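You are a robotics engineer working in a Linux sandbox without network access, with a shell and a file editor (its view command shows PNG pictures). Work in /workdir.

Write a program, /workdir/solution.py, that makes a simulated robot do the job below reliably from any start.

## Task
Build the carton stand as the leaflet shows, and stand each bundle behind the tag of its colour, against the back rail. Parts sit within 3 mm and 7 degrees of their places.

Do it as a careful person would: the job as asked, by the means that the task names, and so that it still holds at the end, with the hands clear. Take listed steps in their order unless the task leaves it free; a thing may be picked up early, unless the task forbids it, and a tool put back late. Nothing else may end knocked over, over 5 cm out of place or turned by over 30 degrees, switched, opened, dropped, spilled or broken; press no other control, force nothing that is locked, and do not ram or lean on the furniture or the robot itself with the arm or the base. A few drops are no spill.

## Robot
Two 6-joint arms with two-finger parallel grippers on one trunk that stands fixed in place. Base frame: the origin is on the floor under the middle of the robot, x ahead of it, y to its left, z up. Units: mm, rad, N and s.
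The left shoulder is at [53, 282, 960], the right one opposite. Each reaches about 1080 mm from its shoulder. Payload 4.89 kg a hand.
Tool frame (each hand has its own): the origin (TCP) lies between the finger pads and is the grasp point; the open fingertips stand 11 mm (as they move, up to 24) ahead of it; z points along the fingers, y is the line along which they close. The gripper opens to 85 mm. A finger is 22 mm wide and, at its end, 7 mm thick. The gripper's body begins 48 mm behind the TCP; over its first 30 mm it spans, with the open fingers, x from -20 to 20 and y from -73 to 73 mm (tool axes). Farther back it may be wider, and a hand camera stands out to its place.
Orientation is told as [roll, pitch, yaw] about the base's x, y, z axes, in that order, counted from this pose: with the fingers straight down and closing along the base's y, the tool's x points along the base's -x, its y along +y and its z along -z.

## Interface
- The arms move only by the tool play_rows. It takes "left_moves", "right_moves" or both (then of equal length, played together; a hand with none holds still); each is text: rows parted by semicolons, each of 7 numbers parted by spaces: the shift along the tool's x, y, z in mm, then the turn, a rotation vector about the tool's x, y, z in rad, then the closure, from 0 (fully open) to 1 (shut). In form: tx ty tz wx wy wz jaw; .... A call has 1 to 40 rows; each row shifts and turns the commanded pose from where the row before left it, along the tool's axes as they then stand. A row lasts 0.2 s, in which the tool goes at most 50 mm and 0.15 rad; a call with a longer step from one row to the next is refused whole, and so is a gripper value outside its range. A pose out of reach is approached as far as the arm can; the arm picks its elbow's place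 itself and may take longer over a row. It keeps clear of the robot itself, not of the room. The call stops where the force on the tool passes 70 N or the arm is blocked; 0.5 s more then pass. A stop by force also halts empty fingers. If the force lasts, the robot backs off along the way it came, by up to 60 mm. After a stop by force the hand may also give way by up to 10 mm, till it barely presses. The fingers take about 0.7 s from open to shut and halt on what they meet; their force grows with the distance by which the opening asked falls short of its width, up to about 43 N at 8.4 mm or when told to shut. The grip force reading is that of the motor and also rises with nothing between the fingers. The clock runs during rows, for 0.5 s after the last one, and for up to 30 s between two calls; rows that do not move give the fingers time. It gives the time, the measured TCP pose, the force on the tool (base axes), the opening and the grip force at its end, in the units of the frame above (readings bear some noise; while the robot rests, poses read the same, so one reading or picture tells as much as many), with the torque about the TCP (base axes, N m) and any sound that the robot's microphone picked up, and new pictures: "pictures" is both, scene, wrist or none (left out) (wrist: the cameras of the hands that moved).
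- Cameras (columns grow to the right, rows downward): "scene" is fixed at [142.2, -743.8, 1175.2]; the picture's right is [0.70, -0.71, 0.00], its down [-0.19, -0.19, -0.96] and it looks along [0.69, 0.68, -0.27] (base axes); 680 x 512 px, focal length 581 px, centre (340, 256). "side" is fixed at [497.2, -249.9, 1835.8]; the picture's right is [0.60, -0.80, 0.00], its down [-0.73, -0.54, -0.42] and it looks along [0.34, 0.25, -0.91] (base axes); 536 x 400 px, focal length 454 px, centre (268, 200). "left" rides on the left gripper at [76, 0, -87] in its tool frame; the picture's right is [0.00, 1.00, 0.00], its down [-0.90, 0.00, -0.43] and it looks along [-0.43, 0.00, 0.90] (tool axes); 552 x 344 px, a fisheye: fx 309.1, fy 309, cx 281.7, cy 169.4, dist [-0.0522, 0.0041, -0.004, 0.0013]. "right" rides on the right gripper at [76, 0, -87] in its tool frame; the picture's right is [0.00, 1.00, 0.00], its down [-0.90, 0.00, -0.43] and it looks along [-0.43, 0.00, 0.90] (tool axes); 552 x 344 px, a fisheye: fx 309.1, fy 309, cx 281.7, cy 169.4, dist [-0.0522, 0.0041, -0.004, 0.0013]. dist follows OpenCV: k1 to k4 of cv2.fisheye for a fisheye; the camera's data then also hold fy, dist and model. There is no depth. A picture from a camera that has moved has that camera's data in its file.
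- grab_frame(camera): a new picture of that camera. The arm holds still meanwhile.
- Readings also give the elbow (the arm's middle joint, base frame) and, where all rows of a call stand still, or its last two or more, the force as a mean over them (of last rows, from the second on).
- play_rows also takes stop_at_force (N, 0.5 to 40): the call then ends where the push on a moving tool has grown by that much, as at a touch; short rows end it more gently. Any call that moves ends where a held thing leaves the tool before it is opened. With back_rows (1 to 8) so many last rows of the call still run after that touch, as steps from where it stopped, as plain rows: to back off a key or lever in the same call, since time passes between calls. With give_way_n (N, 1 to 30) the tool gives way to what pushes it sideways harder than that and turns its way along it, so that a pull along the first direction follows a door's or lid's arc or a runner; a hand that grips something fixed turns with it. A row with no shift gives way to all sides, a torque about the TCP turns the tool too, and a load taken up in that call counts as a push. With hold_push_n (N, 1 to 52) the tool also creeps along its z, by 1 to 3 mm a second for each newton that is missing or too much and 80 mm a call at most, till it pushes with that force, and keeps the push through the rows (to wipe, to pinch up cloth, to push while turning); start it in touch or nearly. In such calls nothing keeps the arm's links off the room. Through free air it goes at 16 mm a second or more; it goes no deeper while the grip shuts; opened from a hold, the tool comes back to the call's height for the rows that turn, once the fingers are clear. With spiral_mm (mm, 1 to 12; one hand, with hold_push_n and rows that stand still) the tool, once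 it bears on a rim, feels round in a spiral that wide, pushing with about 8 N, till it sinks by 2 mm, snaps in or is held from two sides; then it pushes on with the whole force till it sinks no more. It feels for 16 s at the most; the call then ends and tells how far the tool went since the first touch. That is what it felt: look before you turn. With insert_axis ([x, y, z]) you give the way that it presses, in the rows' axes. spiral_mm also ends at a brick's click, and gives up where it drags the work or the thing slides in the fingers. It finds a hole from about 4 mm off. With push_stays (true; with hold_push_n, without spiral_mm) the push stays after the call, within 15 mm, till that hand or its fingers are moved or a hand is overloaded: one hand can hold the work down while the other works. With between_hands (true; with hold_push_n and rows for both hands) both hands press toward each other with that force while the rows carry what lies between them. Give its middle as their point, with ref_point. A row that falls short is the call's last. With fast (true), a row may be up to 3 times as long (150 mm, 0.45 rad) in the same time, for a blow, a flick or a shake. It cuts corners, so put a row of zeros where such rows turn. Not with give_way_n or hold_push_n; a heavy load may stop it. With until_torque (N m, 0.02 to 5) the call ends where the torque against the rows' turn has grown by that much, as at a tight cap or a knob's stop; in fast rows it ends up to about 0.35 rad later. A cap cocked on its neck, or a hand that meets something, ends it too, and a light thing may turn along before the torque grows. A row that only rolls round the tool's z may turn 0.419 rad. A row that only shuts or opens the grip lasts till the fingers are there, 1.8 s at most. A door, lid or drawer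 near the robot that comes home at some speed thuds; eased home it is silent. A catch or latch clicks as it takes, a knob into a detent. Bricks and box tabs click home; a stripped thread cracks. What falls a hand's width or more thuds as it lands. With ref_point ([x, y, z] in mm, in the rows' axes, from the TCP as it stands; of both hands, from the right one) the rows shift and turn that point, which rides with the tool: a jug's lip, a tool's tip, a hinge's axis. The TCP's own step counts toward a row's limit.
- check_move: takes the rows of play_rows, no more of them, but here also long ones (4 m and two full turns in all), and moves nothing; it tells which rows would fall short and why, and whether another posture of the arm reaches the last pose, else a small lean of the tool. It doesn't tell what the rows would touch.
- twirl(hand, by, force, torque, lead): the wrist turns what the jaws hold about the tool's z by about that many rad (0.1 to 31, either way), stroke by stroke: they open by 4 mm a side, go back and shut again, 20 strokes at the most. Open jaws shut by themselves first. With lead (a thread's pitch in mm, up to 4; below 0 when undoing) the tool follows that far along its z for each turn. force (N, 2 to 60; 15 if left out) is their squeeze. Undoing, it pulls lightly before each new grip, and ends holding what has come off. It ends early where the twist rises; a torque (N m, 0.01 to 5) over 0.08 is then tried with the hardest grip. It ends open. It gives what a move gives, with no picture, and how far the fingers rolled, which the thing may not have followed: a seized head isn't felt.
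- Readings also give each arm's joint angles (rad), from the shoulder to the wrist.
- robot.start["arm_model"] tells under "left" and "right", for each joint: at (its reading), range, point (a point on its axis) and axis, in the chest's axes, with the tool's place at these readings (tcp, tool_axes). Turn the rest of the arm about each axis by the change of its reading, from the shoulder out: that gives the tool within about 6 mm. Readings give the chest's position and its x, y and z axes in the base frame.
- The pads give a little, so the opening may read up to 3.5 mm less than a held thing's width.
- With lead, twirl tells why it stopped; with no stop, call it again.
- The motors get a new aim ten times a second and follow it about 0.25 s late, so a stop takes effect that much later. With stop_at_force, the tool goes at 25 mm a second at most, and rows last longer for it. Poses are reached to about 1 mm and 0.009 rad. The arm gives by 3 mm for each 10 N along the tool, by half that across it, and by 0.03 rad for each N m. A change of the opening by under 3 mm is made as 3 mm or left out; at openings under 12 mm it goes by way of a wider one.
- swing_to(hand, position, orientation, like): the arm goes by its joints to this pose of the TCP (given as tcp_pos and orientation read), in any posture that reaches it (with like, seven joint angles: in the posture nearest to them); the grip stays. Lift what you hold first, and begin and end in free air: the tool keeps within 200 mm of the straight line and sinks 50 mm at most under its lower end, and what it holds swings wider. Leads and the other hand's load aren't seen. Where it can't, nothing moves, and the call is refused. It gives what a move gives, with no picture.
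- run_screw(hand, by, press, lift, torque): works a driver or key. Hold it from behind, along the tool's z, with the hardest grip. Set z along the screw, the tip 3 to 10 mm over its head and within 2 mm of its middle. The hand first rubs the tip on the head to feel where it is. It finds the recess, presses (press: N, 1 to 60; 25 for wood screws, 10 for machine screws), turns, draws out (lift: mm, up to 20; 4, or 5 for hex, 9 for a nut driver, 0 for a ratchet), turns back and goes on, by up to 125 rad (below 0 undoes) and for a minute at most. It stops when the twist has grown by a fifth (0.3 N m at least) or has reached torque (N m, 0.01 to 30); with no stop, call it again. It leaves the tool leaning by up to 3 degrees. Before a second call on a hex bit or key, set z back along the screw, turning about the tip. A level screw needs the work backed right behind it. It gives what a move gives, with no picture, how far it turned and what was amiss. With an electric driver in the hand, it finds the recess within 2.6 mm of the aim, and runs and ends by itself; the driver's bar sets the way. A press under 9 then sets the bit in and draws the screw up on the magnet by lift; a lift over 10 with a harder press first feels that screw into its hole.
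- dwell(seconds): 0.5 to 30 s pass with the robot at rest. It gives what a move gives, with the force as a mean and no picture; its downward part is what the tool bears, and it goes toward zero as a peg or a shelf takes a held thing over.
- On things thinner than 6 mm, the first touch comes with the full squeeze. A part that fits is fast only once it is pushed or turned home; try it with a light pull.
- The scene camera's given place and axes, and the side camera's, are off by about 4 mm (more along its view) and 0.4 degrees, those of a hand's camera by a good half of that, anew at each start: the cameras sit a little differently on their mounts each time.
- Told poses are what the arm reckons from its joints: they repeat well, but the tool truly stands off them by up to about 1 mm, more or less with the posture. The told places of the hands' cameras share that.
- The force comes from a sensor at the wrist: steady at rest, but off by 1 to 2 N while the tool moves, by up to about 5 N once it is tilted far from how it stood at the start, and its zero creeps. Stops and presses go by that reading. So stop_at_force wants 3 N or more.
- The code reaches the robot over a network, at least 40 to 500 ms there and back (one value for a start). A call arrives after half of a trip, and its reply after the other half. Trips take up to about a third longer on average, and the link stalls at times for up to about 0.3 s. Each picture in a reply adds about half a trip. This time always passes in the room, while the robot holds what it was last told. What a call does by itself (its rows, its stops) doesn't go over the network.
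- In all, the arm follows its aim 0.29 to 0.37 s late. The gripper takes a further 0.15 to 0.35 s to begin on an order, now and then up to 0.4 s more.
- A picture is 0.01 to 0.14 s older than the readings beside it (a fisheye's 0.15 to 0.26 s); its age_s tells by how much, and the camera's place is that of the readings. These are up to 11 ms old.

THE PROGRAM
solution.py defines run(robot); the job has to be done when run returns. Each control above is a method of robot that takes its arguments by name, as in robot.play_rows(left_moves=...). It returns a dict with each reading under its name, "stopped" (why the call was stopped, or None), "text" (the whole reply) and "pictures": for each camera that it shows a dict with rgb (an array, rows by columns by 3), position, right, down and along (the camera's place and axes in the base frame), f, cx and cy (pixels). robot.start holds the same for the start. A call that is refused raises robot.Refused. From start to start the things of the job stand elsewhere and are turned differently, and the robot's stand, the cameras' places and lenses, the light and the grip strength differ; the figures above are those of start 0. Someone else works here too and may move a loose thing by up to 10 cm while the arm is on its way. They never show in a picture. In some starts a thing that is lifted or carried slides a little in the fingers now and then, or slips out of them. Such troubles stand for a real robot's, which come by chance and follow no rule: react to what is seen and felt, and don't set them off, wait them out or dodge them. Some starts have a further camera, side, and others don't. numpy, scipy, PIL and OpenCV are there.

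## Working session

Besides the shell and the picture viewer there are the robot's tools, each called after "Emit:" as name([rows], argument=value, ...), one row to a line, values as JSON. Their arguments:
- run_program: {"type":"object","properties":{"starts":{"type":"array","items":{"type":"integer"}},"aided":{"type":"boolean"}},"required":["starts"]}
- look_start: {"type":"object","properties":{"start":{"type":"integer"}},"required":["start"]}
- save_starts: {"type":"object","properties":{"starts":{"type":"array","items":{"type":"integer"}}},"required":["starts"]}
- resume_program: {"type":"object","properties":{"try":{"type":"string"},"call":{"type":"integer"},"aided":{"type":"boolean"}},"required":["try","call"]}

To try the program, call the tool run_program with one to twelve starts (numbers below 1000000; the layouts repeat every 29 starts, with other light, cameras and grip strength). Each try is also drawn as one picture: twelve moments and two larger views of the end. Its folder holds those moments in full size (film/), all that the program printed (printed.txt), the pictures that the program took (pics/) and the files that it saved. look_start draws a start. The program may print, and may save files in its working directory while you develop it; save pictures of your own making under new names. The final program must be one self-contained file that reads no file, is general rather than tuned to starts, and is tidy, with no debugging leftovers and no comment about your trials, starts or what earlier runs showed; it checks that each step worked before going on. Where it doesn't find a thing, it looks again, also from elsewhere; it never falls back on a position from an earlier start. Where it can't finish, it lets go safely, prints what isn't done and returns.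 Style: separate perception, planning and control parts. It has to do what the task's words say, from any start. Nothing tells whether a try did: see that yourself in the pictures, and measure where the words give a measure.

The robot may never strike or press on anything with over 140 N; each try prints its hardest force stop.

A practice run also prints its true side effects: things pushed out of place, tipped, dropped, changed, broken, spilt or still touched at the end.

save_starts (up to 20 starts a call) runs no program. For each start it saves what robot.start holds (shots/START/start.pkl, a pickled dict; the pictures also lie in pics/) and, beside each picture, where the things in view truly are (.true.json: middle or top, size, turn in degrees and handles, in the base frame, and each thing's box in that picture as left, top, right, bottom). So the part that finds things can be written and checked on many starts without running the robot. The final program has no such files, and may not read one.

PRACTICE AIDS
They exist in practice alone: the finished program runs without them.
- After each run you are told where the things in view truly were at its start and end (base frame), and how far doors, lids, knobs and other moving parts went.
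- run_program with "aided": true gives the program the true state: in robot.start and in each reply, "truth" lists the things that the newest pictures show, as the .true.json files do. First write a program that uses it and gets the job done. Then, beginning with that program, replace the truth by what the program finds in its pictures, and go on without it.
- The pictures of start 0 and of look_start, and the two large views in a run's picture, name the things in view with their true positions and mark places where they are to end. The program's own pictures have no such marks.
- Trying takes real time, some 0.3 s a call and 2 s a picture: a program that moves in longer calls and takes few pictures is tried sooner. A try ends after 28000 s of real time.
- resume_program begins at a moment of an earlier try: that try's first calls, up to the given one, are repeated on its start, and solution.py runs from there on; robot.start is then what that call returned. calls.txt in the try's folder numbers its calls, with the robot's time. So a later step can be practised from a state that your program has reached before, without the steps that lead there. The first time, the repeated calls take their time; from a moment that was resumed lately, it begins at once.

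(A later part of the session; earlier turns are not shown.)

```bash
cd /workdir; cat src/g_job.py; cat dev/fake.py dev/replay.py dev/hooks.py dev/build.sh
```

```text
# ======================================================================================
# The job
# ======================================================================================

BENCH_LEVELS = (760, 720, 800, 680, 840)  # the heights at which the board is looked for
BENCH_SPOTS = ((850, 0), (850, -300), (850, 300), (650, 0), (650, -400), (650, 400))
# Looks of the left hand, mirrored for the right: ahead and aside of a spot, and the hand's yaw and pitch.
CALIBRATION_LOOKS = ((0, 0, 0, 15), (0, 0, 90, 0), (0, 0, 0, 45), (0, 0, -90, 0), (0, 0, 150, -30))
SURVEY_LOOKS = (((-60, 40, 0, 15), (-30, 280, 0, 15), (-110, 280, 0, 30)),
                ((-130, 100, 30, 0), (-20, 240, 90, 0), (-60, 420, 0, 15)),
                ((40, 60, 0, 30), (-200, 200, 0, 0), (20, 400, -30, 30)))
CLOSE_LOOKS = (((0, 0, 0, 30), (0, 0, -90, 15)),
               ((60, 60, 0, 15), (-60, 60, -60, 30)),
               ((0, 0, 90, 0), (-100, 0, 0, 0)))
HAUNTS = ((-30, 0, 0), (-30, 360, 0), (-30, -360, 0))  # from the base: where a part is looked for that is not where it fell
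SQUEEZE = 5.0  # mm by which the opening asked falls short of a wide part: a moderate grip
CAGE = 12.5  # an opening that lets a hoop settle but not tip over in its holes
MOST_MOVES = 12  # for one part
PATIENCE = 7  # so many fresh attempts may pass with no further part in its place


class Job:
    def __init__(self, robot):
        self.scene = Scene()
        self.driver = Driver(robot, self.scene)
        self.calibrated = False
        self.haunts = itertools.cycle(HAUNTS)

    # ---- Getting about ----

    def way_for(self, arm, goals):
        """A way to the first of the goals that the arm can get to; the other arm makes room if need be."""
        scene, other = self.scene, self.scene.other(arm)
        corners = route(scene, arm, goals, plain_route)
        if corners is None and not other.held and scene.level is not None:
            self.park(other)
            corners = route(scene, arm, goals, plain_route)
        return corners or route(scene, arm, goals[:2], winding_route)

    def travel(self, arm, *goals, slack=8):
        """Takes the arm to within slack of one of the goals; it goes on where it stopped because its load slid."""
        why = "it has no clear way"
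        for _ in range(4):
            corners = self.way_for(arm, goals)
            if corners is None:
                break
            stopped = self.driver.travel(arm, corners)
            if not stopped and close(arm.tool, corners[-1], slack, slack * DEG / 2):
                return
            why, goals = stopped or "it fell short", [corners[-1]]
            if "left the tool" not in why:
                break
        for goal in goals[:2]:
            self.scene.shun(arm.hand, goal)
        raise Trouble(f"the {arm.hand} arm did not get there: {why}")

    def park(self, arm):
        goals = [rest_pose(self.scene, arm.hand)]
        corners = route(self.scene, arm, goals, plain_route) or route(self.scene, arm, goals, winding_route)
        if corners:
            self.driver.travel(arm, corners)

    def rise(self, arm):
        """Lifts the hand over the height of the tallest part."""
        heights = self.scene.level + TALLEST + np.array([50, 80, 110])
        if arm.tool[2, 3] < heights[0] - 10:
            self.travel(arm, *(raised(arm.hand, arm.tool, height) for height in heights), rest_pose(self.scene, arm.hand), slack=25)

    # ---- Looking ----

    def glance(self, arm, target, distance, yaw=0, pitch=15):
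        """A view of the target from about this distance, with the hand turned about so."""
        scene = self.scene
        wanted = turn(yaw * DEG * Z) @ turn(-pitch * DEG * Y) @ FINGERS_DOWN
        candidates = viewpoints(arm.hand, np.asarray(target, float), (distance, 1.2 * distance))
        space = space_of(scene, arm) if scene.other(arm).held else Space(arm.hand, scene.solids(), scene.fence)
        poses = best_viewpoints(scene, space, arm, candidates, lambda tool: 4 * np.linalg.norm(rotvec_of(tool[:3, :3] @ wanted.T)))
        if poses:
            self.travel(arm, *poses, slack=25)
        return self.driver.look(arm)

    def look_round(self, spot, looks):
        """The views of these looks round a spot of the bench, by each hand that is free."""
        views, centre = [], np.r_[spot[:2], self.scene.base.pose[2, 3]]
        for arm in sorted(self.scene.arms.values(), key=lambda arm: np.linalg.norm(arm.tool[:3, 3] - centre)):
            side = 1 if arm.hand == "left" else -1
            for ahead, aside, yaw, pitch in () if arm.held else looks:
                views.append(self.glance(arm, centre + [ahead, side * aside, 0], 290, side * yaw, pitch))
        return views

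    def look_both(self):
        return [self.driver.look(arm) for arm in self.scene.arms.values()]

    def find_base(self):
        scene, views = self.scene, []
        lowest = min(arm.tool[2, 3] for arm in scene.arms.values())
        scene.fence = Boxes.spanning((0, 2000, -2000, 2000, 0, lowest - 45), (950, 2000, -2000, 2000, 0, 2000))
        for x, y in BENCH_SPOTS:
            views.append(self.glance(scene.arms["left" if y > 0 else "right"], (x, y, BENCH_LEVELS[0]), 400))
            if locate_base(scene, views, BENCH_LEVELS, (500, 1100, -600, 600)):
                scene.fence_in(unsure=True)
                return
        raise Trouble("the base was not found")

    def true_cameras(self):
        self.find_base()
        self.calibrated = calibrate(self.scene, self.look_round(self.scene.base.middle(), CALIBRATION_LOOKS))
        if not self.calibrated:
            raise Trouble("the views of the base did not agree")

    def survey(self):
        """Looks the bench over: checks what is known, and looks again from elsewhere while a part is missing."""
        scene, views = self.scene, []
        for arm in scene.arms.values():
            self.rise(arm)
        try:
            for looks, close_looks in zip(SURVEY_LOOKS, CLOSE_LOOKS):
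                scene.fence_in(unsure=True)
                fresh = self.look_round(scene.base.middle(), looks)
                if not review(scene, fresh):
                    continue
                for spot in [part.lost_at for part in scene.missing() if part.lost_at is not None][:1]:
                    fresh += self.look_round(spot, close_looks)
                views += fresh
                take_stock(scene, views)
                if not scene.missing():
                    scene.taken_stock = True
                    return
            haunt = scene.base.middle() + next(self.haunts)
            for part in scene.missing():
                part.lost_at = haunt
            raise Trouble(f"not found: {', '.join(part.name for part in scene.missing() or [scene.base])}")
        finally:
            scene.fence_in()

    def watch(self, part, watcher, passing):
        """Places the free hand where it sees the base and the part."""
        poses = watching_poses(self.scene, watcher, part, passing)
        if not poses:
            self.park(watcher)
        elif poses[0] is not watcher.tool:
            self.travel(watcher, *poses, slack=25)

    def measure_in_hand(self, arm):
        """Finds how the held part truly lies in the hand, against the stand as both cameras see it."""
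        scene, part, views = self.scene, arm.held, self.look_both()
        seen = fit_by_stand(scene, part, views, guesses_in_hand(scene, arm, views))
        if seen is None:
            scene.shun(scene.other(arm).hand, scene.other(arm).tool)
            raise Trouble(f"the {part.name} was not seen in the hand, over the stand")
        part.pose, arm.grip = seen, arm.grip._replace(in_hand=inverse(arm.tool) @ seen)

    # ---- Moving one part ----

    def grasp(self, arm, part, grip, opening, free):
        """Goes in from the free pose and closes the fingers on the part; backs out if they do not get hold of it."""
        driver, tool = self.driver, tool_for(grip, part.pose)
        if grip.skims:
            way_in, down = unit((tool - free)[:3, 3]), (part.pose @ grip.site)[:3, 2]
            driver.move(arm, [(free, CREEPING), (shifted(tool, -5 * way_in), CAREFUL), (tool, CREEPING / 2),
                              (shifted(tool, 5 * down), CREEPING / 2)], guard=4)
        else:
            driver.move(arm, [(free, CREEPING), (tool, CAREFUL)], guard=6)
        if close(arm.tool, tool, 6.5 if grip.skims else 3, 3 * DEG):
            driver.set_gap(arm, grip.width - SQUEEZE if grip.width > 30 else 0)
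            if -PAD_GIVE < arm.gap - grip.width < 2:
                return
        self.release(arm, opening, (free - tool)[:3, 3])
        self.scene.shun(arm.hand, tool)
        raise Trouble(f"the fingers did not get hold of the {part.name}")

    def release(self, arm, opening, way_out):
        arm.held = None
        self.driver.set_gap(arm, opening)
        self.driver.move(arm, [(shifted(self.driver.aims[arm.hand], way_out), 2 * CAREFUL)])

    def pick(self, plan):
        """Takes the part up, unless it has moved since the plan was made."""
        scene, driver, part, access = self.scene, self.driver, plan.part, plan.access
        arm, planned = scene.arms[plan.hand], part.pose
        if in_the_way(scene, arm, (access.free, tool_for(plan.grip, planned), access.lifted)):
            self.park(scene.other(arm))
        self.travel(arm, access.free)
        driver.set_gap(arm, access.opening)
        if part.seat is None:
            track(scene, part, [driver.look(arm)])
        if part.pose is None:
            raise Trouble(f"the {part.name} is no longer where it was")
        if not close(planned, part.pose, 4, 4 * DEG):
            return
        correction, tool = part.pose @ inverse(planned), tool_for(plan.grip, part.pose)
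        self.grasp(arm, part, plan.grip, access.opening, correction @ access.free)
        arm.held, arm.grip = part, plan.grip
        part.picked_at, part.seat, part.goal = part.pose, None, plan.place
        stopped = driver.move(arm, [(correction @ access.lifted, CAREFUL)], guard=15)
        if stopped and "left the tool" in stopped:
            stopped = driver.move(arm, [(correction @ access.lifted, CAREFUL)], guard=15)
        if stopped:
            driver.move(arm, [(tool, CAREFUL)], guard=8)
            self.release(arm, access.opening, (correction @ access.free - tool)[:3, 3])
            scene.shun(arm.hand, tool)
            raise Trouble(f"the {part.name} did not come free: {stopped}")

    def hand_over(self, plan):
        """Passes the held part to the other hand, unless it is seen to lie otherwise than planned."""
        part, taker = plan.part, self.scene.arms[plan.hand]
        giver = self.scene.other(taker)
        offering = tool_for(giver.grip, plan.meeting)
        self.travel(giver, offering)
        self.travel(taker, plan.access.free)
        self.driver.set_gap(taker, plan.access.opening)
        self.measure_in_hand(giver)
        if not close(plan.meeting, part.pose, 4, 5 * DEG):
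            return
        self.grasp(taker, part, plan.grip, plan.access.opening, part.pose @ inverse(plan.meeting) @ plan.access.free)
        taker.held, taker.grip = part, plan.grip
        self.release(giver, plan.release.opening, (plan.release.free - offering)[:3, 3])

    def lower(self, arm, plan, feeling):
        """Lowers the held part straight into its place; tells whether it got there."""
        driver, base = self.driver, self.scene.base
        goal = tool_for(arm.grip, base.pose @ plan.drop_off)
        height = (arm.tool - goal)[2, 3]
        if plan.part.kind == "bundle":
            short = -4 * base.pose[:3, 0]
            if driver.move(arm, [(shifted(goal, short + height * Z), CREEPING), (shifted(goal, short + 2 * Z), CAREFUL)], guard=5):
                return False
            driver.move(arm, [(shifted(goal, 2 * Z - short / 8), CREEPING / 2)], guard=4)
            driver.move(arm, [(shifted(driver.aims[arm.hand], -3.5 * Z), CREEPING / 2)], guard=5)
        else:
            driver.move(arm, [(shifted(goal, (height - 5) * Z), CREEPING)], guard=8)
            driver.move(arm, [(shifted(goal, -2.0 * (plan.drop_off is plan.place) * Z), CREEPING)], guard=6)
            if feeling and (arm.tool - goal)[2, 3] > 2.5:
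                driver.feel_for_hole(arm)
        return (arm.tool - goal)[2, 3] < 2.5

    def put(self, plan):
        """Carries the held part over its place and sets it in, unless it is seen to lie otherwise than planned."""
        scene, driver, part, access = self.scene, self.driver, plan.part, plan.access
        arm, base = scene.arms[plan.hand], scene.base
        put_down = tool_for(plan.grip, base.pose @ plan.drop_off)
        over = inverse(base.pose) @ access.lifted @ plan.grip.in_hand
        self.travel(arm, access.lifted)
        self.watch(part, scene.other(arm), (put_down, access.free))
        for attempt in range(4):
            self.measure_in_hand(arm)
            if not close(put_down, tool_for(arm.grip, base.pose @ plan.drop_off), 6, 4 * DEG):
                return
            if self.lower(arm, plan, feeling=attempt > 0):
                break
            driver.move(arm, [(tool_for(arm.grip, base.pose @ over), CAREFUL)])
        else:
            scene.shun(arm.hand, put_down)
            raise Trouble(f"the {part.name} did not go in")
        if part.kind == "hoop" and arm.grip.width < CAGE:
            driver.set_gap(arm, CAGE)
        self.release(arm, access.opening, (access.free - put_down)[:3, 3])
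        seen = fit_by_stand(scene, part, self.look_both(), guesses_in_place(scene, part, plan.place))
        if seen is None:
            part.lose()
            raise Trouble(f"the {part.name} was not seen in its place")
        note(scene, part, seen)
        if not part.in_place():
            scene.shun(arm.hand, put_down)

    # ---- The leaflet's steps ----

    def advance(self):
        """Makes the moves that the leaflet's steps ask for, in their order; tells whether there were any."""
        moves = []
        while due := parts_due(self.scene):
            plan = next_move(self.scene, due)
            if plan is None or moves.count(plan.part) == MOST_MOVES:
                raise Trouble(f"no hand gets the {(plan.part if plan else due[0]).name} to its place")
            moves.append(plan.part)
            {Pick: self.pick, Pass: self.hand_over, Put: self.put}[type(plan)](plan)
        return bool(moves)

    def build(self):
        """Works until a look over the whole bench shows all in place; after any trouble it looks first."""
        most_placed, attempts = 0, 0
        while attempts < PATIENCE:
            try:
                if not self.calibrated:
                    self.true_cameras()
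                self.survey()
                if not self.advance():
                    return True
            except Trouble as trouble:
                print(f"Looking again: {trouble}.")
            placed = sum(part.in_place() for part in self.scene.seated())
            most_placed, attempts = (placed, 0) if placed > most_placed else (most_placed, attempts + 1)
        return False

    def set_down(self, arm):
        """Lets go of the held part where it was taken from, or failing that on whatever is under it."""
        plan = Mover(self.scene, arm.held).back()
        with suppress(Trouble):
            if plan:
                self.put(plan)
        if arm.held:
            self.driver.move(arm, [(shifted(arm.tool, (self.scene.level - arm.tool[2, 3]) * Z), CAREFUL)], guard=5)
            self.release(arm, arm.grip.width + 10, 60 * Z)

    def withdraw(self):
        for arm in self.scene.arms.values():
            with suppress(Trouble):
                if arm.held:
                    self.set_down(arm)
        for arm in self.scene.arms.values() if self.scene.level else ():
            with suppress(Trouble):
                self.park(arm)


def run(robot):
    job = Job(robot)
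    done = job.build()
    job.withdraw()
    undone = [part.name for part in job.scene.parts[1:] if not part.in_place()]
    if done:
        print("The stand is built, and each bundle stands behind its tag against the back rail.")
    else:
        print(f"Not done: {', '.join(undone) or 'the last look over the stand'}.")
"""kinematic dry run: perception replaced by truth"""
import sys;sys.path.insert(0,'/workdir/dev')
from dry import *
class Fake:
    Refused=ZeroDivisionError
    def __init__(s,n):
        s.start=pickle.load(open(f'/workdir/shots/{n}/start.pkl','rb'));s.clock=0;s.calls=0;s.pics=0
        s.T={h:pose(s.start[h+'_tcp_pos'],FINGERS_DOWN) for h in HANDS};s.gap={h:85. for h in HANDS};s.width={h:0 for h in HANDS};s.jaw={h:0 for h in HANDS}
    def play_rows(s,left_moves=None,right_moves=None,**k):
        h='left' if left_moves else 'right';rows=[np.array(r.split(),float) for r in (left_moves or right_moves).split(';')]
        assert len(rows)<=40
        for r in rows:
            assert np.linalg.norm(r[:3])<=50 and np.linalg.norm(r[3:6])<=.15,r
            s.T[h]=s.T[h]@pose(r[:3],turn(r[3:6]));s.clock+=max(.2,np.linalg.norm(r[:3])/25 if k else 0)
            if posture(h,s.T[h]).stretch>816: print('  !! stretch',posture(h,s.T[h]).stretch)
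        if r[6]!=s.jaw[h]: s.gap[h]=max(85*(1-r[6]),s.width[h] if 85*(1-r[6])<s.width[h] else 0);s.clock+=.7
        s.jaw[h]=r[6];s.clock+=.8;s.calls+=1
        o=dict(stopped=None,text='',clock=s.clock)
        for h in HANDS: o.update({h+'_tcp_pos':s.T[h][:3,3],h+'_orientation':Rotation.from_matrix(s.T[h][:3,:3]@FINGERS_DOWN).as_euler('xyz'),h+'_finger_gap':s.gap[h],h+'_contact_force':[0,0,0],h+'_grip_force':0})
        return o
    def grab_frame(s,camera):
        s.pics+=1;c=s.T[camera]@CAMERA_ON_TOOL
        return dict(pictures={camera:dict(s.start['pictures'][camera],position=c[:3,3],down=c[:3,1],along=c[:3,2])})
_next=main.next_move;_wr=main.winding_route
def setup(n,verbose=False):
    tr=scene_of(n);R=Fake(n)
    def lb(sc,*a): sc.level=758;sc.set_base(tr.base.pose);return True
    def loc(sc,parts,*a):
        for p in parts:
            q=[q for q in tr.parts if q.name==p.name][0];note(sc,p,q.pose)
    main.locate_base=lb;main.locate=loc;main.calibrate=lambda *a:True;main.track=lambda *a:True;main.track_stand=lambda *a:True
    main.fit_by_stand=lambda sc,p,v,g:g[0][0].guess
    job=Job(R);R.odd=[];R.slow=0
    def nx(sc,due):
        t=time.time();pl=_next(sc,due);R.slow=max(R.slow,time.time()-t)
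        if pl: R.width[pl.hand]=pl.grip.width
        if pl is None or type(pl) is Pass or type(pl) is Put and pl.drop_off is not pl.place: R.odd.append(desc(sc,pl)[:24]+desc(sc,pl)[-8:])
        if verbose: print('%4.0f'%R.clock,desc(job.scene,pl),'%.1fs'%(time.time()-t))
        return pl
    main.next_move=nx
    wr=main.winding_route
    def w2(*a): R.odd.append("wind%d"%len(a[-1].centres));return _wr(*a)
    main.winding_route=w2
    pk=job.park
    def park(a):
        r=pk(a);R.parks=getattr(R,'parks',0)+1
        if verbose: print('   park',a.hand,r)
        return r
    job.park=park
    return tr,R,job
def go(n,verbose=False):
    tr,R,job=setup(n,verbose)
    t=time.time();res=job.build();job.withdraw()
    print(n,res,'sim %.0f calls %d pics %d parks %d cpu %.0f slow %.1f'%(R.clock,R.calls,R.pics,getattr(R,'parks',0),time.time()-t,R.slow),R.odd,flush=True)
if __name__=='__main__':
    for n in sys.argv[1:]: go(int(n),len(sys.argv)==2)
from util import *
class Run:
    def __init__(s,name):
        s.dir=glob.glob(f'/workdir/runs/{name}*')[0];s.snaps=pickle.load(open(s.dir+'/snaps.pkl','rb'))
    def scene(s,n):
        d=s.snaps[n];sc=Scene()
        for h,(t,g,f) in d['arms'].items(): sc.arms[h].tool,sc.arms[h].gap,sc.arms[h].camera_fix=t,g,f
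        for p in sc.parts:
            p.pose,lv,p.seat,h=d['parts'][p.name];p.holder=Boxes(*h)
            if p is sc.base: sc.level=lv
            if 'more' in d: p.goal,p.picked_at,p.lost_at=d['more'][p.name]
        for h,(nm,g) in d.get('held',{}).items(): sc.arms[h].held,sc.arms[h].grip=part(sc,nm),Grip(*g)
        if 'spread' in d: sc.spread,sc.taken_stock=d['spread'],d['stock']
        else:
            full=[k for k in sorted(s.snaps) if all(v[0] is not None for v in s.snaps[k]['parts'].values())]
            if full and full[0]<n: sc.spread,sc.taken_stock=s.scene(full[0]).spread,True
        if sc.base.pose is not None: sc.fence_in()
        return sc
    def file(s,n):
        fs=sorted(f for f in glob.glob(s.dir+'/pics/*.png') if '/000_' not in f and f.endswith(('left.png','right.png')))
        return fs[len(fs)-len(s.snaps)+sorted(s.snaps).index(n)]
    def view(s,n,fix_from=None):
        sc=s.scene(n);h=s.snaps[n]['hand'];f=s.file(n)
        if fix_from: sc.arms[h].camera_fix=s.snaps[fix_from]['arms'][h][2]
        d=json.load(open(f[:-4]+'.json'));d['rgb']=cv2.imread(f)[...,::-1].copy()
        v=View(d,sc.arms[h],sc);v.n=n;return v
    def show(s,ns,cols=2,scale=1.5,at=None):
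        ims=[]
        for n in ns:
            sc=s.scene(at or n);v=s.view(n)
            im=draw(v,[(p.shape,p.pose) for p in sc.located()],Boxes.joined(p.holder for p in sc.parts),s=scale)
            cv2.putText(im,str(n)+v.hand,(4,16),0,.6,(0,255,255),1);ims.append(im)
        tile(ims,cols)
def part(sc,name): return [p for p in sc.parts if p.name==name][0]
if __name__=='__main__':
    r=Run(sys.argv[1]);ns=list(map(int,sys.argv[2:]));r.show(ns,2 if len(ns)<=4 else 3,1.5 if len(ns)<=4 else 1)


# ---------------- dev hooks ----------------
import time as _t, pickle as _pk, traceback as _tb
np.set_printoptions(precision=2, suppress=True, linewidth=220)
def _P6(p): return None if p is None else np.r_[p[:3,3],rotvec_of(p[:3,:3])/DEG]
_S={'clock':0,'n':0,'views':0}
_LOG=open('log.txt','w')
def _log(*a,loud=False):
    print('[%3d %5.0fs]'%(_S['n'],_S['clock']),*a,flush=True,file=_LOG)
    if loud: print('[%3d]'%_S['n'],*a,flush=True)
_play=Driver.play
def _dplay(self,arm,poses,**o):
    t0=arm.tool
    try: r=_play(self,arm,poses,**o)
    except Trouble:
        r=_S['last'];_S['n']+=1;_log('   LOST in play',arm.hand,len(poses),'from',t0[:3,3],'at',arm.tool[:3,3],'gap',arm.gap,(r['stopped'] or '')[:70],loud=True);raise
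    _S['clock']=r['clock'];_S['n']+=1
    e=twist_between(poses[-1],arm.tool)
    extra=[x for x in r['text'].split('\n') if not x.startswith(('left_','right_','chest','clock','left joints','right joints','stopped')) and x.strip()]
    _log('   play',arm.hand,len(poses),o or '','at',arm.tool[:3,3],'err',np.r_[e[:3],e[3:]/DEG],'F',arm.force,'gap',arm.gap,r[arm.hand+'_grip_force'],(r['stopped'] or '')[:130],extra or '',loud=bool(not o and (r['stopped'] or np.linalg.norm(e[:3])>6)))
    return r
Driver.play=_dplay
_look=Driver.look
def _dlook(self,arm):
    v=_look(self,arm);_S['n']+=1;v.n=_S['n']
    sc=_S['job'].scene
    _S.setdefault('snaps',{})[v.n]=dict(hand=arm.hand,arms={h:(a.tool,a.gap,a.camera_fix) for h,a in sc.arms.items()},parts={p.name:(p.pose,sc.level,p.seat,(p.holder.centres,p.holder.halves,p.holder.axes)) for p in sc.parts},
        more={p.name:(p.goal,p.picked_at,p.lost_at) for p in sc.parts},held={h:(a.held.name,tuple(a.grip)) for h,a in sc.arms.items() if a.held},spread=sc.spread,stock=sc.taken_stock)
    return v
Driver.look=_dlook
_fit=fit
def fit(views,items,others,reaches,mounts=None):
    r=_fit(views,items,others,reaches,mounts)
    if (len(views)<=2 and _S['n']>3) or mounts is not None or r[0].support>0.5 and _S['n']>3:
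        for it,f in list(zip(items,r))[:1]+list(zip(items,r))[1:][-1:]:
            if it.rides: continue
            d=twist_between(it.guess,f.pose)
            _log('   fit',it.shape.kind,it.shape.tint,[getattr(v,'n',0) for v in views],'sup %.2f n %d'%(f.support,f.count),'moved',np.r_[d[:3],d[3:]/DEG],'to',f.pose[:3,3])
    if mounts: _log('mounts',{h:_P6(m) for h,m in mounts.items()})
    return r
def _wrap(cls,name,before=None,after=None):
    f=getattr(cls,name)
    def g(self,*a,**k):
        if before: before(self,*a,**k)
        r=f(self,*a,**k)
        if after: after(self,r,*a,**k)
        return r
    setattr(cls,name,g)
def _desc(sc,pl):
    if pl is None: return 'NONE'
    kind=type(pl).__name__.upper()
    t=tool_for(pl.grip,pl.meeting if kind=='PASS' else pl.part.pose if kind=='PICK' else sc.base.pose@pl.drop_off);ps=posture(pl.hand,t)
    return '%-4s %-13s %-5s cost %4.1f site %s w%2d%s tilt %2.0f roll %4.0f str %3.0f room %.1f open %d'%(kind,pl.part.name,pl.hand,getattr(pl,'cost',0),np.round(pl.grip.site[:3,3]),pl.grip.width,' skim'*bool(pl.grip.skims),np.arccos(-t[2,2])/DEG,ps.roll/DEG,ps.stretch,pl.access.room,pl.access.opening)+(' lean %.0f'%(np.arccos(min(1,pl.drop_off[2,2]))/DEG) if kind=='PUT' else ' at %s'%t[:3,3].round())
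_next=next_move
def next_move(sc,due):
    t=_t.process_time();pl=_next(sc,due);_log(_desc(sc,pl),'cpu %.1f'%(_t.process_time()-t),loud=pl is None or type(pl) is Pass or pl.grip.cost>5.9);return pl
def _dump(self,*a,**k):
    for p in self.scene.parts: _log('PART',p.name,_P6(p.pose),'seat' if p.seat is not None else '','OK' if p.seat is not None and p.in_place() else '')
_wrap(Job,'survey',after=_dump)
def _seat(self,r,plan):
    p=plan.part
    if self.scene.holder_of(p): return _log('REPLAN',p.name,loud=True)
    if p.seat is None: return _log('NOT SEATED',p.name,_P6(p.pose),loud=True)
    pl=min(p.places,key=lambda q:sum(gap_between(q,p.seat)));d=twist_between(pl,p.seat)
    _log('SEAT',p.name,np.r_[d[:3],d[3:]/DEG],'base',_P6(self.scene.base.pose),'' if p.in_place() else 'OFF',loud=not p.in_place())
_wrap(Job,'put',after=_seat)
_wrap(Job,'lower',after=lambda self,r,arm,plan,feeling:r or _log('LOWER FAILED',plan.part.name,loud=True))
_wrap(Job,'__init__',after=lambda self,r,*a:_S.update(job=self))
_Tinit=Trouble.__init__
def _tinit(self,*a):
    _Tinit(self,*a);_log('TROUBLE',*a)
Trouble.__init__=_tinit
_run=run
def run(robot):
    try: _run(robot)
    except Exception: _tb.print_exc(file=__import__('sys').stdout)
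    finally:
        _pk.dump(_S.get('snaps'),open('snaps.pkl','wb'));_log('END cpu %.0f clock %.0f'%(_t.process_time(),_S['clock']),loud=True)

_read=Driver.read
def _dread(self,reply):
    _S['last']=reply;_read(self,reply)
Driver.read=_dread
#!/bin/bash
# build.sh [final | drop KINDS]: concatenates src into solution.py (with dev hooks unless final)
cd /workdir; cat src/*.py > dev/main.py
if [ "$1" = final ]; then cp dev/main.py solution.py; else cat dev/main.py dev/hooks.py ${1:+dev/$1.py} | sed "s/%KINDS%/'$2'/" > solution.py; fi
python -m pyflakes dev/main.py 2>/dev/null; true
```

```bash
cd /workdir/dev; sed -i 's/main.fit_by_stand=lambda sc,p,v,g:g\[0\]\[0\].guess/main.fit_by_stand=lambda sc,p,v,g:next(iter(g))[0].guess/' fake.py; cat t2.py fallen.py falls.py t3.py t4.py run.sh; grep -n "fit_by_stand" *.py | grep -v main.py
```

```text
from replay import *
for name in sys.argv[1:]:
    r=Run(name);ns=sorted(r.snaps)[-6:];sc=r.scene(ns[-1]);review(sc,[r.view(n) for n in ns])
    print(name,[p.name for p in sc.parts[1:] if not p.in_place()],*[(min((twist_between(q,p.seat) for q in p.places),key=lambda t:abs(t[3:]).sum())[:3]).round(1) for p in sc.bundles])
"""fallen.py [RUN...]: re-runs the first survey after each loss; compares with what the run found"""
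from replay import *
import re
def cases(name):
    r=Run(name);L=open(r.dir+'/log.txt').read()
    for m in re.finditer(r'\[ *(\d+) +\d+s\] TROUBLE the (.*) slipped',L): yield r,int(m.group(1)),m.group(2)
for name in sys.argv[1:]:
    for r,n,nm in cases(name):
        ns=[k for k in sorted(r.snaps) if k>n][:10]
        if len(ns)<10: continue
        sc=r.scene(ns[0]);views=[r.view(k) for k in ns];t=time.time();p=part(sc,nm);lost=p.lost_at
        best=[];_fp=fit_part
        def fp(s_,q,*a):
            x=_fp(s_,q,*a)
            if q is p: best.append((round(float(x.support),2),x.count))
            return x
        main.fit_part=fp
        review(sc,views[:6]);take_stock(sc,views)
        print(name,n,nm,'lost',lost.round(),'->',None if p.pose is None else (p.middle().round(),p.pose[2,:3].round(2)),[q.name for q in sc.missing()],'try',len(best),sorted(best)[-1:],'%.0fs'%(time.time()-t),flush=True)
"""falls.py KIND SEED...: a part of this kind lies at random; plans (no routes) until it is in place"""
from dry import *
def case(kind,seed):
    rng=np.random.default_rng(seed);n=int(rng.integers(29));sc=scene_of(n);B=sc.base.pose
    steps=dict(hoop=sc.hoops,rail=[sc.rail],tag=sc.tags,bundle=sc.bundles)
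    for k,ps in steps.items():
        ps=list(ps)
        if k==kind:
            if k!='hoop': rng.shuffle(ps)
            i=int(rng.integers(len(ps)));p=ps[i];ps=ps[:i]
        for q in ps:
            pl=free_places(sc,q)[0];q.picked_at=q.pose;note(sc,q,B@pl)
        if k==kind: break
    p.picked_at=p.pose;p.goal=free_places(sc,p)[0];a,b=p.middle(),(B@p.goal)[:3,3]
    for _ in range(3000):
        xy=a+(b-a)*rng.random()+rng.normal(0,35,3)
        ups=dict(hoop=[Y,-Y],rail=[X,-X,Z,-Z],tag=[X,-X,X,-X,Y],bundle=[Z,Z,-Z,X])[kind];up=ups[rng.integers(len(ups))]
        R=turn((rng.uniform(-np.pi,np.pi) if kind in('hoop','tag') else rng.normal(0,.3))*Z)
        R0=frame(Y if abs(up[1])<.5 else X,up).T
        if kind in('rail','bundle'): R=R@B[:3,:3]
        w=pose(xy,R@R0)@pose(-p.shape.middle)
        on=abs(apply(inverse(B),xy)[:2]).max()<115
        w=resting(p.shape,w,sc.level+22*on)
        if p.shape.boxes.at(w).distance_to(sc.solids(without=[p]))>-.01 and sc.on_bench(xy,(0,0)) and xy[0]>sc.spread[0,0] and not(kind=='rail' and -40<apply(inverse(B),xy)[0]<80): break
    if kind in('rail','bundle'): w=right_way_up(p.shape,w,[],None)
    note(sc,p,w);return n,sc,p
def solve(sc,p,verbose=False):
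    out=[]
    for _ in range(9):
        if p.in_place(): return True,out
        pl=next_move(sc,[p])
        if verbose: print(desc(sc,pl))
        if pl is None: return False,out
        arm=sc.arms[pl.hand];out.append(type(pl).__name__+'~'*bool(pl.grip.skims and type(pl) is Pick))
        if type(pl) is Pick: arm.held,arm.grip=p,pl.grip;p.picked_at,p.seat,p.goal=p.pose,None,pl.place
        elif type(pl) is Pass: sc.other(arm).held=None;arm.held,arm.grip=p,pl.grip;p.pose=pl.meeting
        else: arm.held=None;note(sc,p,sc.base.pose@pl.place)
    return False,out
if __name__=='__main__':
    kind=sys.argv[1];seeds=range(int(sys.argv[2]),int(sys.argv[3])) if len(sys.argv)>3 else [int(sys.argv[2])];tally={}
    for s in seeds:
        n,sc,p=case(kind,s);w=inverse(sc.base.pose)@p.pose;t=time.time();ok,out=solve(sc,p,len(seeds)==1)
        key=' '.join(out) if ok else 'FAIL';tally[key]=tally.get(key,0)+1
        if not ok or time.time()-t>25: print(s,'L',n,p.name,'seated',len(sc.seated()),'uv',apply(w,p.shape.middle).round(),'up',w[2,:3].round(),'yaw %.0f'%(np.arctan2(*w[1::-1,2 if abs(w[2,2])<.5 else 0])/DEG),ok,out,'%.0fs'%(time.time()-t),flush=True)
    print(kind,tally)
from replay import *
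r=Run('011_start0');sc=r.scene(186)
print(sc.arms['left'].tool[:3,3])
L=sc.arms['left']
sc2=r.scene(171)
from main import watching_poses
p=part(sc,'green tag');R=sc.arms['right'];R.tool=r.scene(168).arms['right'].tool;R.lens=r.view(187).lens;L.lens=R.lens
for t in viewpoints('right',apply(p.pose,p.shape.middle/2),(200,260,330)):
    if np.linalg.norm(t[:3,3]-[732.7,-95.3,857.4])<4:
        print(t,posture('right',t),body_boxes('right',t,29).distance_to(L.boxes(),200),posture('left',L.tool))
from bench import *
ims=[]
for arg in sys.argv[1:]:
  name,n=arg.split(':');r=Run(name)
  for cur,seat,a,b,old in pairs(name):
    if b==int(n):
        sc,p,w,vs,d,log=one(r,cur,seat,a,b)
        for v in vs:
            c=v.project(apply(w,[0,0,14]));R=44;s=5
            M=np.float32([[s,0,-(c[0]-R)*s],[0,s,-(c[1]-R)*s]])
            im=cv2.warpAffine(np.clip(v.rgb*1.4,0,255).astype('u1'),M,(2*R*s,2*R*s),flags=cv2.INTER_CUBIC)[...,::-1].copy()
            for q in v.project(p.shape.boxes.at(w).corners()[0]):
                cv2.circle(im,tuple(np.round((q-c+R)*s).astype(int)),2,(0,255,255),-1)
            ims.append(im)
tile(ims,4)
#!/bin/bash
# run.sh script.py args: runs with dev on the path
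cd /workdir/dev; OMP_NUM_THREADS=1 PYTHONPATH=/workdir/dev:$PYTHONPATH python "$@"
bench.py:25:    main.fit=f;b0=sc.base.pose;w=fit_by_stand(sc,p,vs,g);main.fit=_f
fake.py:32:    main.fit_by_stand=lambda sc,p,v,g:next(iter(g))[0].guess
```

```bash
cd /workdir; cat dev/drop.py; grep -v "fit \|play " runs/019_start34/log.txt | head -150
```

```text
# ---------------- dev: deliberate drops ----------------
_KINDS=%KINDS%
_play2=Driver.play
def _droplay(self,arm,poses,**o):
    if 'rng' not in _S:
        _S['rng']=rng=np.random.default_rng(int(self.robot.start['pictures']['left']['rgb'].sum())%1000003)
        _S['todo']={k:[int(rng.integers(n)),rng.random()<0.15] for k,n in (('hoop',5),('rail',1),('tag',4),('bundle',4)) if k in _KINDS};_S['seen']=[]
    p=arm.held;rng=_S['rng']
    if p and p not in _S['seen']: _S['seen'].append(p)
    if p and p.kind in _S['todo'] and len(poses)>6:
        k,at_lift=_S['todo'][p.kind]
        if [q for q in _S['seen'] if q.kind==p.kind].index(p)==k and (at_lift or not o):
            del _S['todo'][p.kind]
            cut=int(rng.integers(2,len(poses)-2));poses=poses[:cut+3];rows=[]
            for i,(a,b) in enumerate(zip([self.aims[arm.hand],*poses],poses)):
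                st=inverse(a)@b;j=self.jaws[arm.hand] if i<cut else 1-(arm.grip.width+5)/FULL_GAP
                rows.append(" ".join(f"{n:.5f}" for n in (*st[:3,3],*rotvec_of(st[:3,:3]),j)))
            passed=[arm.tool,*poses]
            self.robot.play_rows(**{f"{arm.hand}_moves":";".join(rows)})
            r=self.robot.play_rows(**{f"{arm.hand}_moves":"0 0 0 0 0 0 %f;0 0 0 0 0 0 %f"%((self.jaws[arm.hand],)*2)});_S['n']+=2
            self.read(r);self.aims[arm.hand]=arm.tool
            _log('DROP',p.name,'at',(poses[cut]@arm.grip.in_hand)[:3,3].round(),'gap',arm.gap,loud=True)
            self.check_hold(arm,passed)
            return dict(r,stopped='left the tool')
    return _play2(self,arm,poses,**o)
Driver.play=_droplay
def _found(self,*a):
    for p in self.scene.parts[1:]:
        if p.picked_at is not None and p.seat is None and not self.scene.holder_of(p) and p.pose is not None: _log('FOUND',p.name,p.middle().round(),'up',p.pose[2,:3].round(2),loud=True)
_wrap(Job,'survey',after=_found)
[ 23    65s] mounts {'left': array([ 1.93, -0.37,  0.15, -0.1 ,  0.19,  0.18]), 'right': array([-0.9 , -0.47, -3.63, -0.23, -0.03, -0.06])}
[ 59   147s] TROUBLE not found: green tag, blue tag, orange tag, red tag, green bundle
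[ 73   176s] PART base [834.87 -70.58 780.27  -0.     0.    -0.11]  
[ 73   176s] PART hoop 1 [854.75 199.06 762.07  -0.     0.    -0.08]  
[ 73   176s] PART hoop 2 [854.9  244.04 762.07  -0.     0.    -0.13]  
[ 73   176s] PART hoop 3 [854.7  154.09 762.07  -0.     0.    -0.19]  
[ 73   176s] PART hoop 4 [854.93 289.08 762.07  -0.     0.    -0.11]  
[ 73   176s] PART hoop 5 [854.58 109.16 762.07  -0.     0.    -0.19]  
[ 73   176s] PART back rail [670.02 -70.26 758.27   0.    -0.    -0.06]  
[ 73   176s] PART green tag [724.95 166.67 762.27  -0.     0.    -0.3 ]  
[ 73   176s] PART blue tag [725.35 295.04 762.27  -0.    -0.    -0.45]  
[ 73   176s] PART orange tag [724.65 102.65 762.27   0.     0.     0.09]  
[ 73   176s] PART red tag [725.11 230.65 762.27   0.     0.    -0.12]  
[ 73   176s] PART green bundle [ 824.21 -311.3   758.27   -0.      0.     -0.21]  
[ 73   176s] PART blue bundle [ 824.88 -443.41  758.27   -0.      0.     -0.15]  
[ 73   176s] PART orange bundle [ 824.73 -245.7   758.27   -0.      0.     -0.2 ]  
[ 73   176s] PART red bundle [ 824.49 -377.67  758.27   -0.      0.     -0.11]  
[ 73   176s] PICK hoop 5        right cost  4.2 site [ 0.  0. 83.] w 6 tilt 20 roll   27 str 784 room 9.2 open 24 at [850. 109. 858.] cpu 0.3
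[ 79   196s] PUT  hoop 5        right cost  2.5 site [ 0.  0. 83.] w 6 tilt 20 roll    8 str 654 room 5.4 open 24 lean 0 cpu 0.0
[ 90   221s] SEAT hoop 5 [-0.49 -0.18 -0.54 -0.08 -0.19 -0.13] base [835.   -70.06 780.27  -0.     0.    -0.08] 
[ 90   221s] PICK hoop 3        left  cost  3.6 site [ 0.  0. 83.] w 6 tilt 20 roll  -10 str 656 room 9.2 open 24 at [850. 154. 858.] cpu 0.2
[ 96   239s] PUT  hoop 3        left  cost  2.1 site [ 0.  0. 83.] w 6 tilt 20 roll  -27 str 795 room 9.2 open 24 lean 0 cpu 0.0
[108   268s] SEAT hoop 3 [-0.44  0.13 -0.41 -0.15 -0.15 -0.14] base [835.27 -70.35 780.27  -0.     0.    -0.1 ] 
[108   268s] PICK hoop 1        left  cost  3.1 site [ 0.  0. 83.] w 6 tilt 20 roll   -6 str 641 room 9.2 open 24 at [850. 199. 858.] cpu 0.2
[114   284s] PUT  hoop 1        left  cost  1.6 site [ 0.  0. 83.] w 6 tilt 20 roll  -24 str 765 room 9.2 open 24 lean 0 cpu 0.0
[125   307s] SEAT hoop 1 [-0.38 -0.38 -0.4  -0.07 -0.15 -0.27] base [835.12 -70.35 780.27  -0.     0.    -0.13] 
[125   307s] PICK hoop 2        left  cost  2.7 site [ 0.  0. 83.] w 6 tilt 10 roll   -3 str 671 room 9.2 open 24 at [853. 244. 858.] cpu 0.2
[130   320s] TROUBLE the hoop 2 slipped out of the left hand
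[153   366s] PART base [834.75 -70.76 780.27   0.     0.    -0.1 ]  
[153   366s] PART hoop 1 [859.36 -71.18 759.88  -0.07  -0.15  -0.37] seat OK
[153   366s] PART hoop 2 [854.96 244.34 762.07   0.     0.     0.04]  
[153   366s] PART hoop 3 [ 859.22 -122.67  759.86   -0.15   -0.15   -0.24] seat OK
[153   366s] PART hoop 4 [854.75 289.05 762.07  -0.     0.    -0.08]  
[153   366s] PART hoop 5 [ 859.07 -174.98  759.74   -0.08   -0.19   -0.24] seat OK
[153   366s] PART back rail [669.81 -70.22 758.27  -0.    -0.    -0.07]  
[153   366s] PART green tag [724.86 166.71 762.27  -0.     0.    -0.19]  
[153   366s] PART blue tag [725.33 294.94 762.27  -0.    -0.    -0.57]  
[153   366s] PART orange tag [724.68 102.66 762.27   0.     0.    -0.02]  
[153   366s] PART red tag [725.1  230.69 762.27   0.     0.    -0.11]  
[153   366s] PART green bundle [ 824.21 -311.3   758.27   -0.      0.     -0.21]  
[153   366s] PART blue bundle [ 824.8  -443.48  758.27   -0.      0.     -0.22]  
[153   366s] PART orange bundle [ 824.6  -245.65  758.27   -0.      0.     -0.16]  
[153   366s] PART red bundle [ 824.47 -377.68  758.27   -0.      0.     -0.12]  
[153   366s] FOUND hoop 2 [855. 244. 805.] up [-0.  0.  1.]
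[153   366s] PICK hoop 2        left  cost  2.7 site [ 0.  0. 83.] w 6 tilt 10 roll   -3 str 671 room 9.2 open 24 at [853. 244. 858.] cpu 0.1
[160   392s] PUT  hoop 2        left  cost  1.4 site [ 0.  0. 83.] w 6 tilt 10 roll  -21 str 774 room 9.2 open 24 lean 0 cpu 0.0
[171   418s] SEAT hoop 2 [ 0.44  0.07 -0.37 -0.    0.11 -0.19] base [834.73 -70.53 780.27  -0.     0.    -0.12] 
[171   418s] PICK hoop 4        left  cost  2.7 site [ 0.  0. 83.] w 6 tilt 10 roll    0 str 662 room 9.2 open 24 at [852. 289. 858.] cpu 0.2
[177   433s] PUT  hoop 4        left  cost  1.4 site [ 0.  0. 83.] w 6 tilt 10 roll  -18 str 749 room 9.2 open 24 lean 0 cpu 0.0
[187   454s] SEAT hoop 4 [ 0.44 -0.3  -0.45 -0.29  0.06 -0.01] base [834.69 -70.57 780.27   0.     0.    -0.16] 
[187   454s] PICK back rail     right cost  7.4 site [  0. -65.  21.] w18 tilt 20 roll  -84 str 530 room 6.9 open 36 at [ 670. -140.  792.] cpu 1.3
[193   473s] PUT  back rail     right cost  3.6 site [  0. -65.  21.] w18 tilt 20 roll  -86 str 802 room 5.0 open 36 lean 0 cpu 0.0
[204   503s] SEAT back rail [-0.3  -0.23 -0.23 -0.17 -0.03 -0.06] base [835.18 -70.41 780.27   0.     0.    -0.1 ] 
[204   503s] PICK green tag     right cost  3.0 site [ 0.  0. 41.] w 6 tilt  0 roll  -57 str 783 room 9.0 open 24 at [725. 167. 817.] cpu 0.2
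[211   526s] PUT  green tag     right cost  1.5 site [ 0.  0. 41.] w 6 tilt  0 roll  -67 str 690 room 9.0 open 24 lean 0 cpu 0.0
[221   549s] SEAT green tag [ 0.42 -0.36 -0.48 -0.13  0.13 -0.07] base [834.65 -70.36 780.27   0.     0.    -0.18] 
[221   549s] PICK blue tag      left  cost  3.1 site [ 0.  0. 41.] w 6 tilt  0 roll   91 str 572 room 9.0 open 24 at [725. 295. 817.] cpu 0.2
[227   568s] PUT  blue tag      left  cost  1.5 site [ 0.  0. 41.] w 6 tilt  0 roll   65 str 709 room 9.0 open 24 lean 0 cpu 0.0
[238   596s] SEAT blue tag [ 0.01  0.2  -0.07 -0.17  0.43 -0.04] base [835.21 -70.94 780.27   0.     0.    -0.13] 
[238   596s] PICK orange tag    right cost  3.0 site [ 0.  0. 41.] w 6 tilt  0 roll  -61 str 741 room 9.0 open 24 at [725. 103. 817.] cpu 0.2
[245   618s] PUT  orange tag    right cost  1.5 site [ 0.  0. 41.] w 6 tilt  0 roll  -74 str 638 room 9.0 open 24 lean 0 cpu 0.0
[245   618s] TROUBLE the orange tag slipped out of the right hand
[267   664s] PART base [835.03 -70.82 780.27   0.     0.    -0.14]  
[267   664s] PART hoop 1 [859.64 -71.26 759.88  -0.07  -0.15  -0.42] seat OK
[267   664s] PART hoop 2 [860.59 -18.81 759.9   -0.     0.11  -0.34] seat OK
[267   664s] PART hoop 3 [ 859.46 -122.75  759.86   -0.15   -0.15   -0.28] seat OK
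[267   664s] PART hoop 4 [860.73  32.82 759.82  -0.29   0.06  -0.15] seat OK
[267   664s] PART hoop 5 [ 859.27 -175.06  759.74   -0.08   -0.19   -0.28] seat OK
[267   664s] PART back rail [946.73 -71.34 780.04  -0.17  -0.03  -0.2 ] seat OK
[267   664s] PART green tag [729.64   7.09 759.79  -0.13   0.13  -0.21] seat OK
[267   664s] PART blue tag [729.1  -44.35 760.21  -0.17   0.43  -0.19] seat OK
[267   664s] PART orange tag [725.21 119.08 774.52  57.8   -1.05  -0.04]  
[267   664s] PART red tag [725.1  230.8  762.27   0.     0.    -0.13]  
[267   664s] PART green bundle [ 824.21 -311.3   758.27   -0.      0.     -0.21]  
[267   664s] PART blue bundle [ 824.66 -443.43  758.27   -0.     -0.     -0.12]  
[267   664s] PART orange bundle [ 824.73 -245.76  758.27   -0.      0.     -0.18]  
[267   664s] PART red bundle [ 824.55 -377.73  758.27   -0.      0.     -0.18]  
[267   664s] FOUND orange tag [725.  98. 788.] up [0.02 0.85 0.53]
[267   664s] PICK orange tag    right cost  6.5 site [ 0.  0. 41.] w 6 tilt 18 roll  -65 str 679 room 6.1 open 24 at [724.  80. 809.] cpu 0.5
[274   686s] PUT  orange tag    right cost  4.2 site [ 0.  0. 41.] w 6 tilt 40 roll  -56 str 727 room 5.5 open 24 lean 0 cpu 0.0
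[278   696s] TROUBLE the orange tag was not seen in the hand, over the stand
[286   718s] PART base [835.03 -71.2  780.27   0.     0.    -0.09]  
[286   718s] PART hoop 1 [859.64 -71.61 759.88  -0.07  -0.15  -0.36] seat OK
[286   718s] PART hoop 2 [860.54 -19.16 759.9   -0.     0.11  -0.28] seat OK
[286   718s] PART hoop 3 [ 859.51 -123.1   759.86   -0.15   -0.15   -0.22] seat OK
[286   718s] PART hoop 4 [860.62  32.47 759.82  -0.29   0.06  -0.1 ] seat OK
[286   718s] PART hoop 5 [ 859.38 -175.41  759.74   -0.08   -0.19   -0.22] seat OK
[286   718s] PART back rail [946.73 -71.6  780.04  -0.17  -0.03  -0.14] seat OK
[286   718s] PART green tag [729.56   6.6  759.79  -0.13   0.13  -0.15] seat OK
[286   718s] PART blue tag [729.07 -44.84 760.21  -0.17   0.43  -0.13] seat OK
[286   718s] PART orange tag [729.6  -96.01 917.25   0.01   0.09  -0.18]  
[286   718s] PART red tag [725.31 230.61 762.27   0.    -0.    -0.1 ]  
[286   718s] PART green bundle [ 824.21 -311.3   758.27   -0.      0.     -0.21]  
[286   718s] PART blue bundle [ 824.66 -443.43  758.27   -0.     -0.     -0.12]  
[286   718s] PART orange bundle [ 824.5  -245.89  758.27   -0.      0.     -0.18]  
[286   718s] PART red bundle [ 824.55 -377.73  758.27   -0.      0.     -0.18]  
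[286   718s] PUT  orange tag    right cost  3.2 site [ 0.  0. 41.] w 6 tilt 40 roll  -57 str 727 room 5.5 open 24 lean 0 cpu 0.0
[288   725s] TROUBLE the left arm did not get there: it fell short
[296   744s] PART base [835.13 -71.32 780.27   0.     0.    -0.07]  
[296   744s] PART hoop 1 [859.75 -71.73 759.88  -0.07  -0.15  -0.34] seat OK
[296   744s] PART hoop 2 [860.63 -19.28 759.9   -0.     0.11  -0.26] seat OK
[296   744s] PART hoop 3 [ 859.63 -123.22  759.86   -0.15   -0.15   -0.21] seat OK
[296   744s] PART hoop 4 [860.7   32.35 759.82  -0.29   0.06  -0.08] seat OK
[296   744s] PART hoop 5 [ 859.51 -175.53  759.74   -0.08   -0.19   -0.2 ] seat OK
[296   744s] PART back rail [946.83 -71.69 780.04  -0.17  -0.03  -0.13] seat OK
[296   744s] PART green tag [729.64   6.44 759.79  -0.13   0.13  -0.14] seat OK
[296   744s] PART blue tag [729.17 -45.   760.21  -0.17   0.43  -0.11] seat OK
[296   744s] PART orange tag [729.9  -96.51 916.65   0.01   0.09  -0.18]  
[296   744s] PART red tag [725.25 230.53 762.27   0.    -0.    -0.2 ]  
[296   744s] PART green bundle [ 824.21 -311.3   758.27   -0.      0.     -0.21]  
[296   744s] PART blue bundle [ 824.66 -443.43  758.27   -0.     -0.     -0.12]  
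[296   744s] PART orange bundle [ 824.42 -245.87  758.27   -0.      0.     -0.22]  
[296   744s] PART red bundle [ 824.55 -377.73  758.27   -0.      0.     -0.18]  
[296   744s] PUT  orange tag    right cost  3.2 site [ 0.  0. 41.] w 6 tilt 40 roll  -57 str 727 room 5.5 open 24 lean 0 cpu 0.0
[299   758s] TROUBLE the left arm did not get there: it fell short
[307   782s] PART base [834.89 -71.2  780.27   0.     0.    -0.11]  
[307   782s] PART hoop 1 [859.5  -71.63 759.88  -0.07  -0.15  -0.38] seat OK
[307   782s] PART hoop 2 [860.42 -19.18 759.9   -0.     0.11  -0.31] seat OK
[307   782s] PART hoop 3 [ 859.35 -123.12  759.86   -0.15   -0.15   -0.25] seat OK
[307   782s] PART hoop 4 [860.53  32.45 759.82  -0.29   0.06  -0.12] seat OK
[307   782s] PART hoop 5 [ 859.19 -175.43  759.74   -0.08   -0.19   -0.25] seat OK
[307   782s] PART back rail [946.59 -71.66 780.04  -0.17  -0.03  -0.17] seat OK
[307   782s] PART green tag [729.45   6.64 759.79  -0.13   0.13  -0.18] seat OK
[307   782s] PART blue tag [728.94 -44.8  760.21  -0.17   0.43  -0.15] seat OK
[307   782s] PART orange tag [729.3  -96.31 917.05   0.01   0.09  -0.18]  
[307   782s] PART red tag [725.21 230.46 762.27  -0.     0.    -0.11]  
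[307   782s] PART green bundle [ 824.21 -311.3   758.27   -0.      0.     -0.21]  
[307   782s] PART blue bundle [ 824.66 -443.43  758.27   -0.     -0.     -0.12]  
[307   782s] PART orange bundle [ 824.42 -246.09  758.27   -0.      0.     -0.14]  
[307   782s] PART red bundle [ 824.43 -377.91  758.27    0.     -0.     -0.31]  
[307   782s] PUT  orange tag    right cost  3.2 site [ 0.  0. 41.] w 6 tilt 40 roll  -57 str 727 room 5.5 open 24 lean 0 cpu 0.0
[311   789s] TROUBLE the orange tag was not seen in the hand, over the stand
[319   811s] PART base [834.92 -71.35 780.27   0.     0.    -0.1 ]  
[319   811s] PART hoop 1 [859.54 -71.77 759.88  -0.07  -0.15  -0.37] seat OK
[319   811s] PART hoop 2 [860.45 -19.33 759.9   -0.     0.11  -0.29] seat OK
[319   811s] PART hoop 3 [ 859.39 -123.27  759.86   -0.15   -0.15   -0.24] seat OK
[319   811s] PART hoop 4 [860.54  32.31 759.82  -0.29   0.06  -0.11] seat OK
[319   811s] PART hoop 5 [ 859.25 -175.57  759.74   -0.08   -0.19   -0.23] seat OK
[319   811s] PART back rail [946.62 -71.78 780.04  -0.17  -0.03  -0.16] seat OK
[319   811s] PART green tag [729.47   6.47 759.79  -0.13   0.13  -0.17] seat OK
[319   811s] PART blue tag [728.97 -44.97 760.21  -0.17   0.43  -0.14] seat OK
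[319   811s] PART orange tag [728.8  -96.81 917.15   0.01   0.09  -0.18]  
[319   811s] PART red tag [725.21 230.53 762.27   0.    -0.    -0.24]  
[319   811s] PART green bundle [ 824.21 -311.3   758.27   -0.      0.     -0.21]  
[319   811s] PART blue bundle [ 824.66 -443.43  758.27   -0.     -0.     -0.12]  
[319   811s] PART orange bundle [ 824.35 -245.99  758.27   -0.      0.     -0.01]  
[319   811s] PART red bundle [ 824.43 -377.91  758.27    0.     -0.     -0.31]  
[319   811s] PUT  orange tag    right cost  3.2 site [ 0.  0. 41.] w 6 tilt 40 roll  -57 str 727 room 5.5 open 24 lean 0 cpu 0.0
[323   817s] REPLAN orange tag
[323   817s] PUT  orange tag    right cost  2.1 site [ 0.  0. 41.] w 6 tilt 18 roll  -67 str 679 room 8.7 open 24 lean 0 cpu 0.0
```

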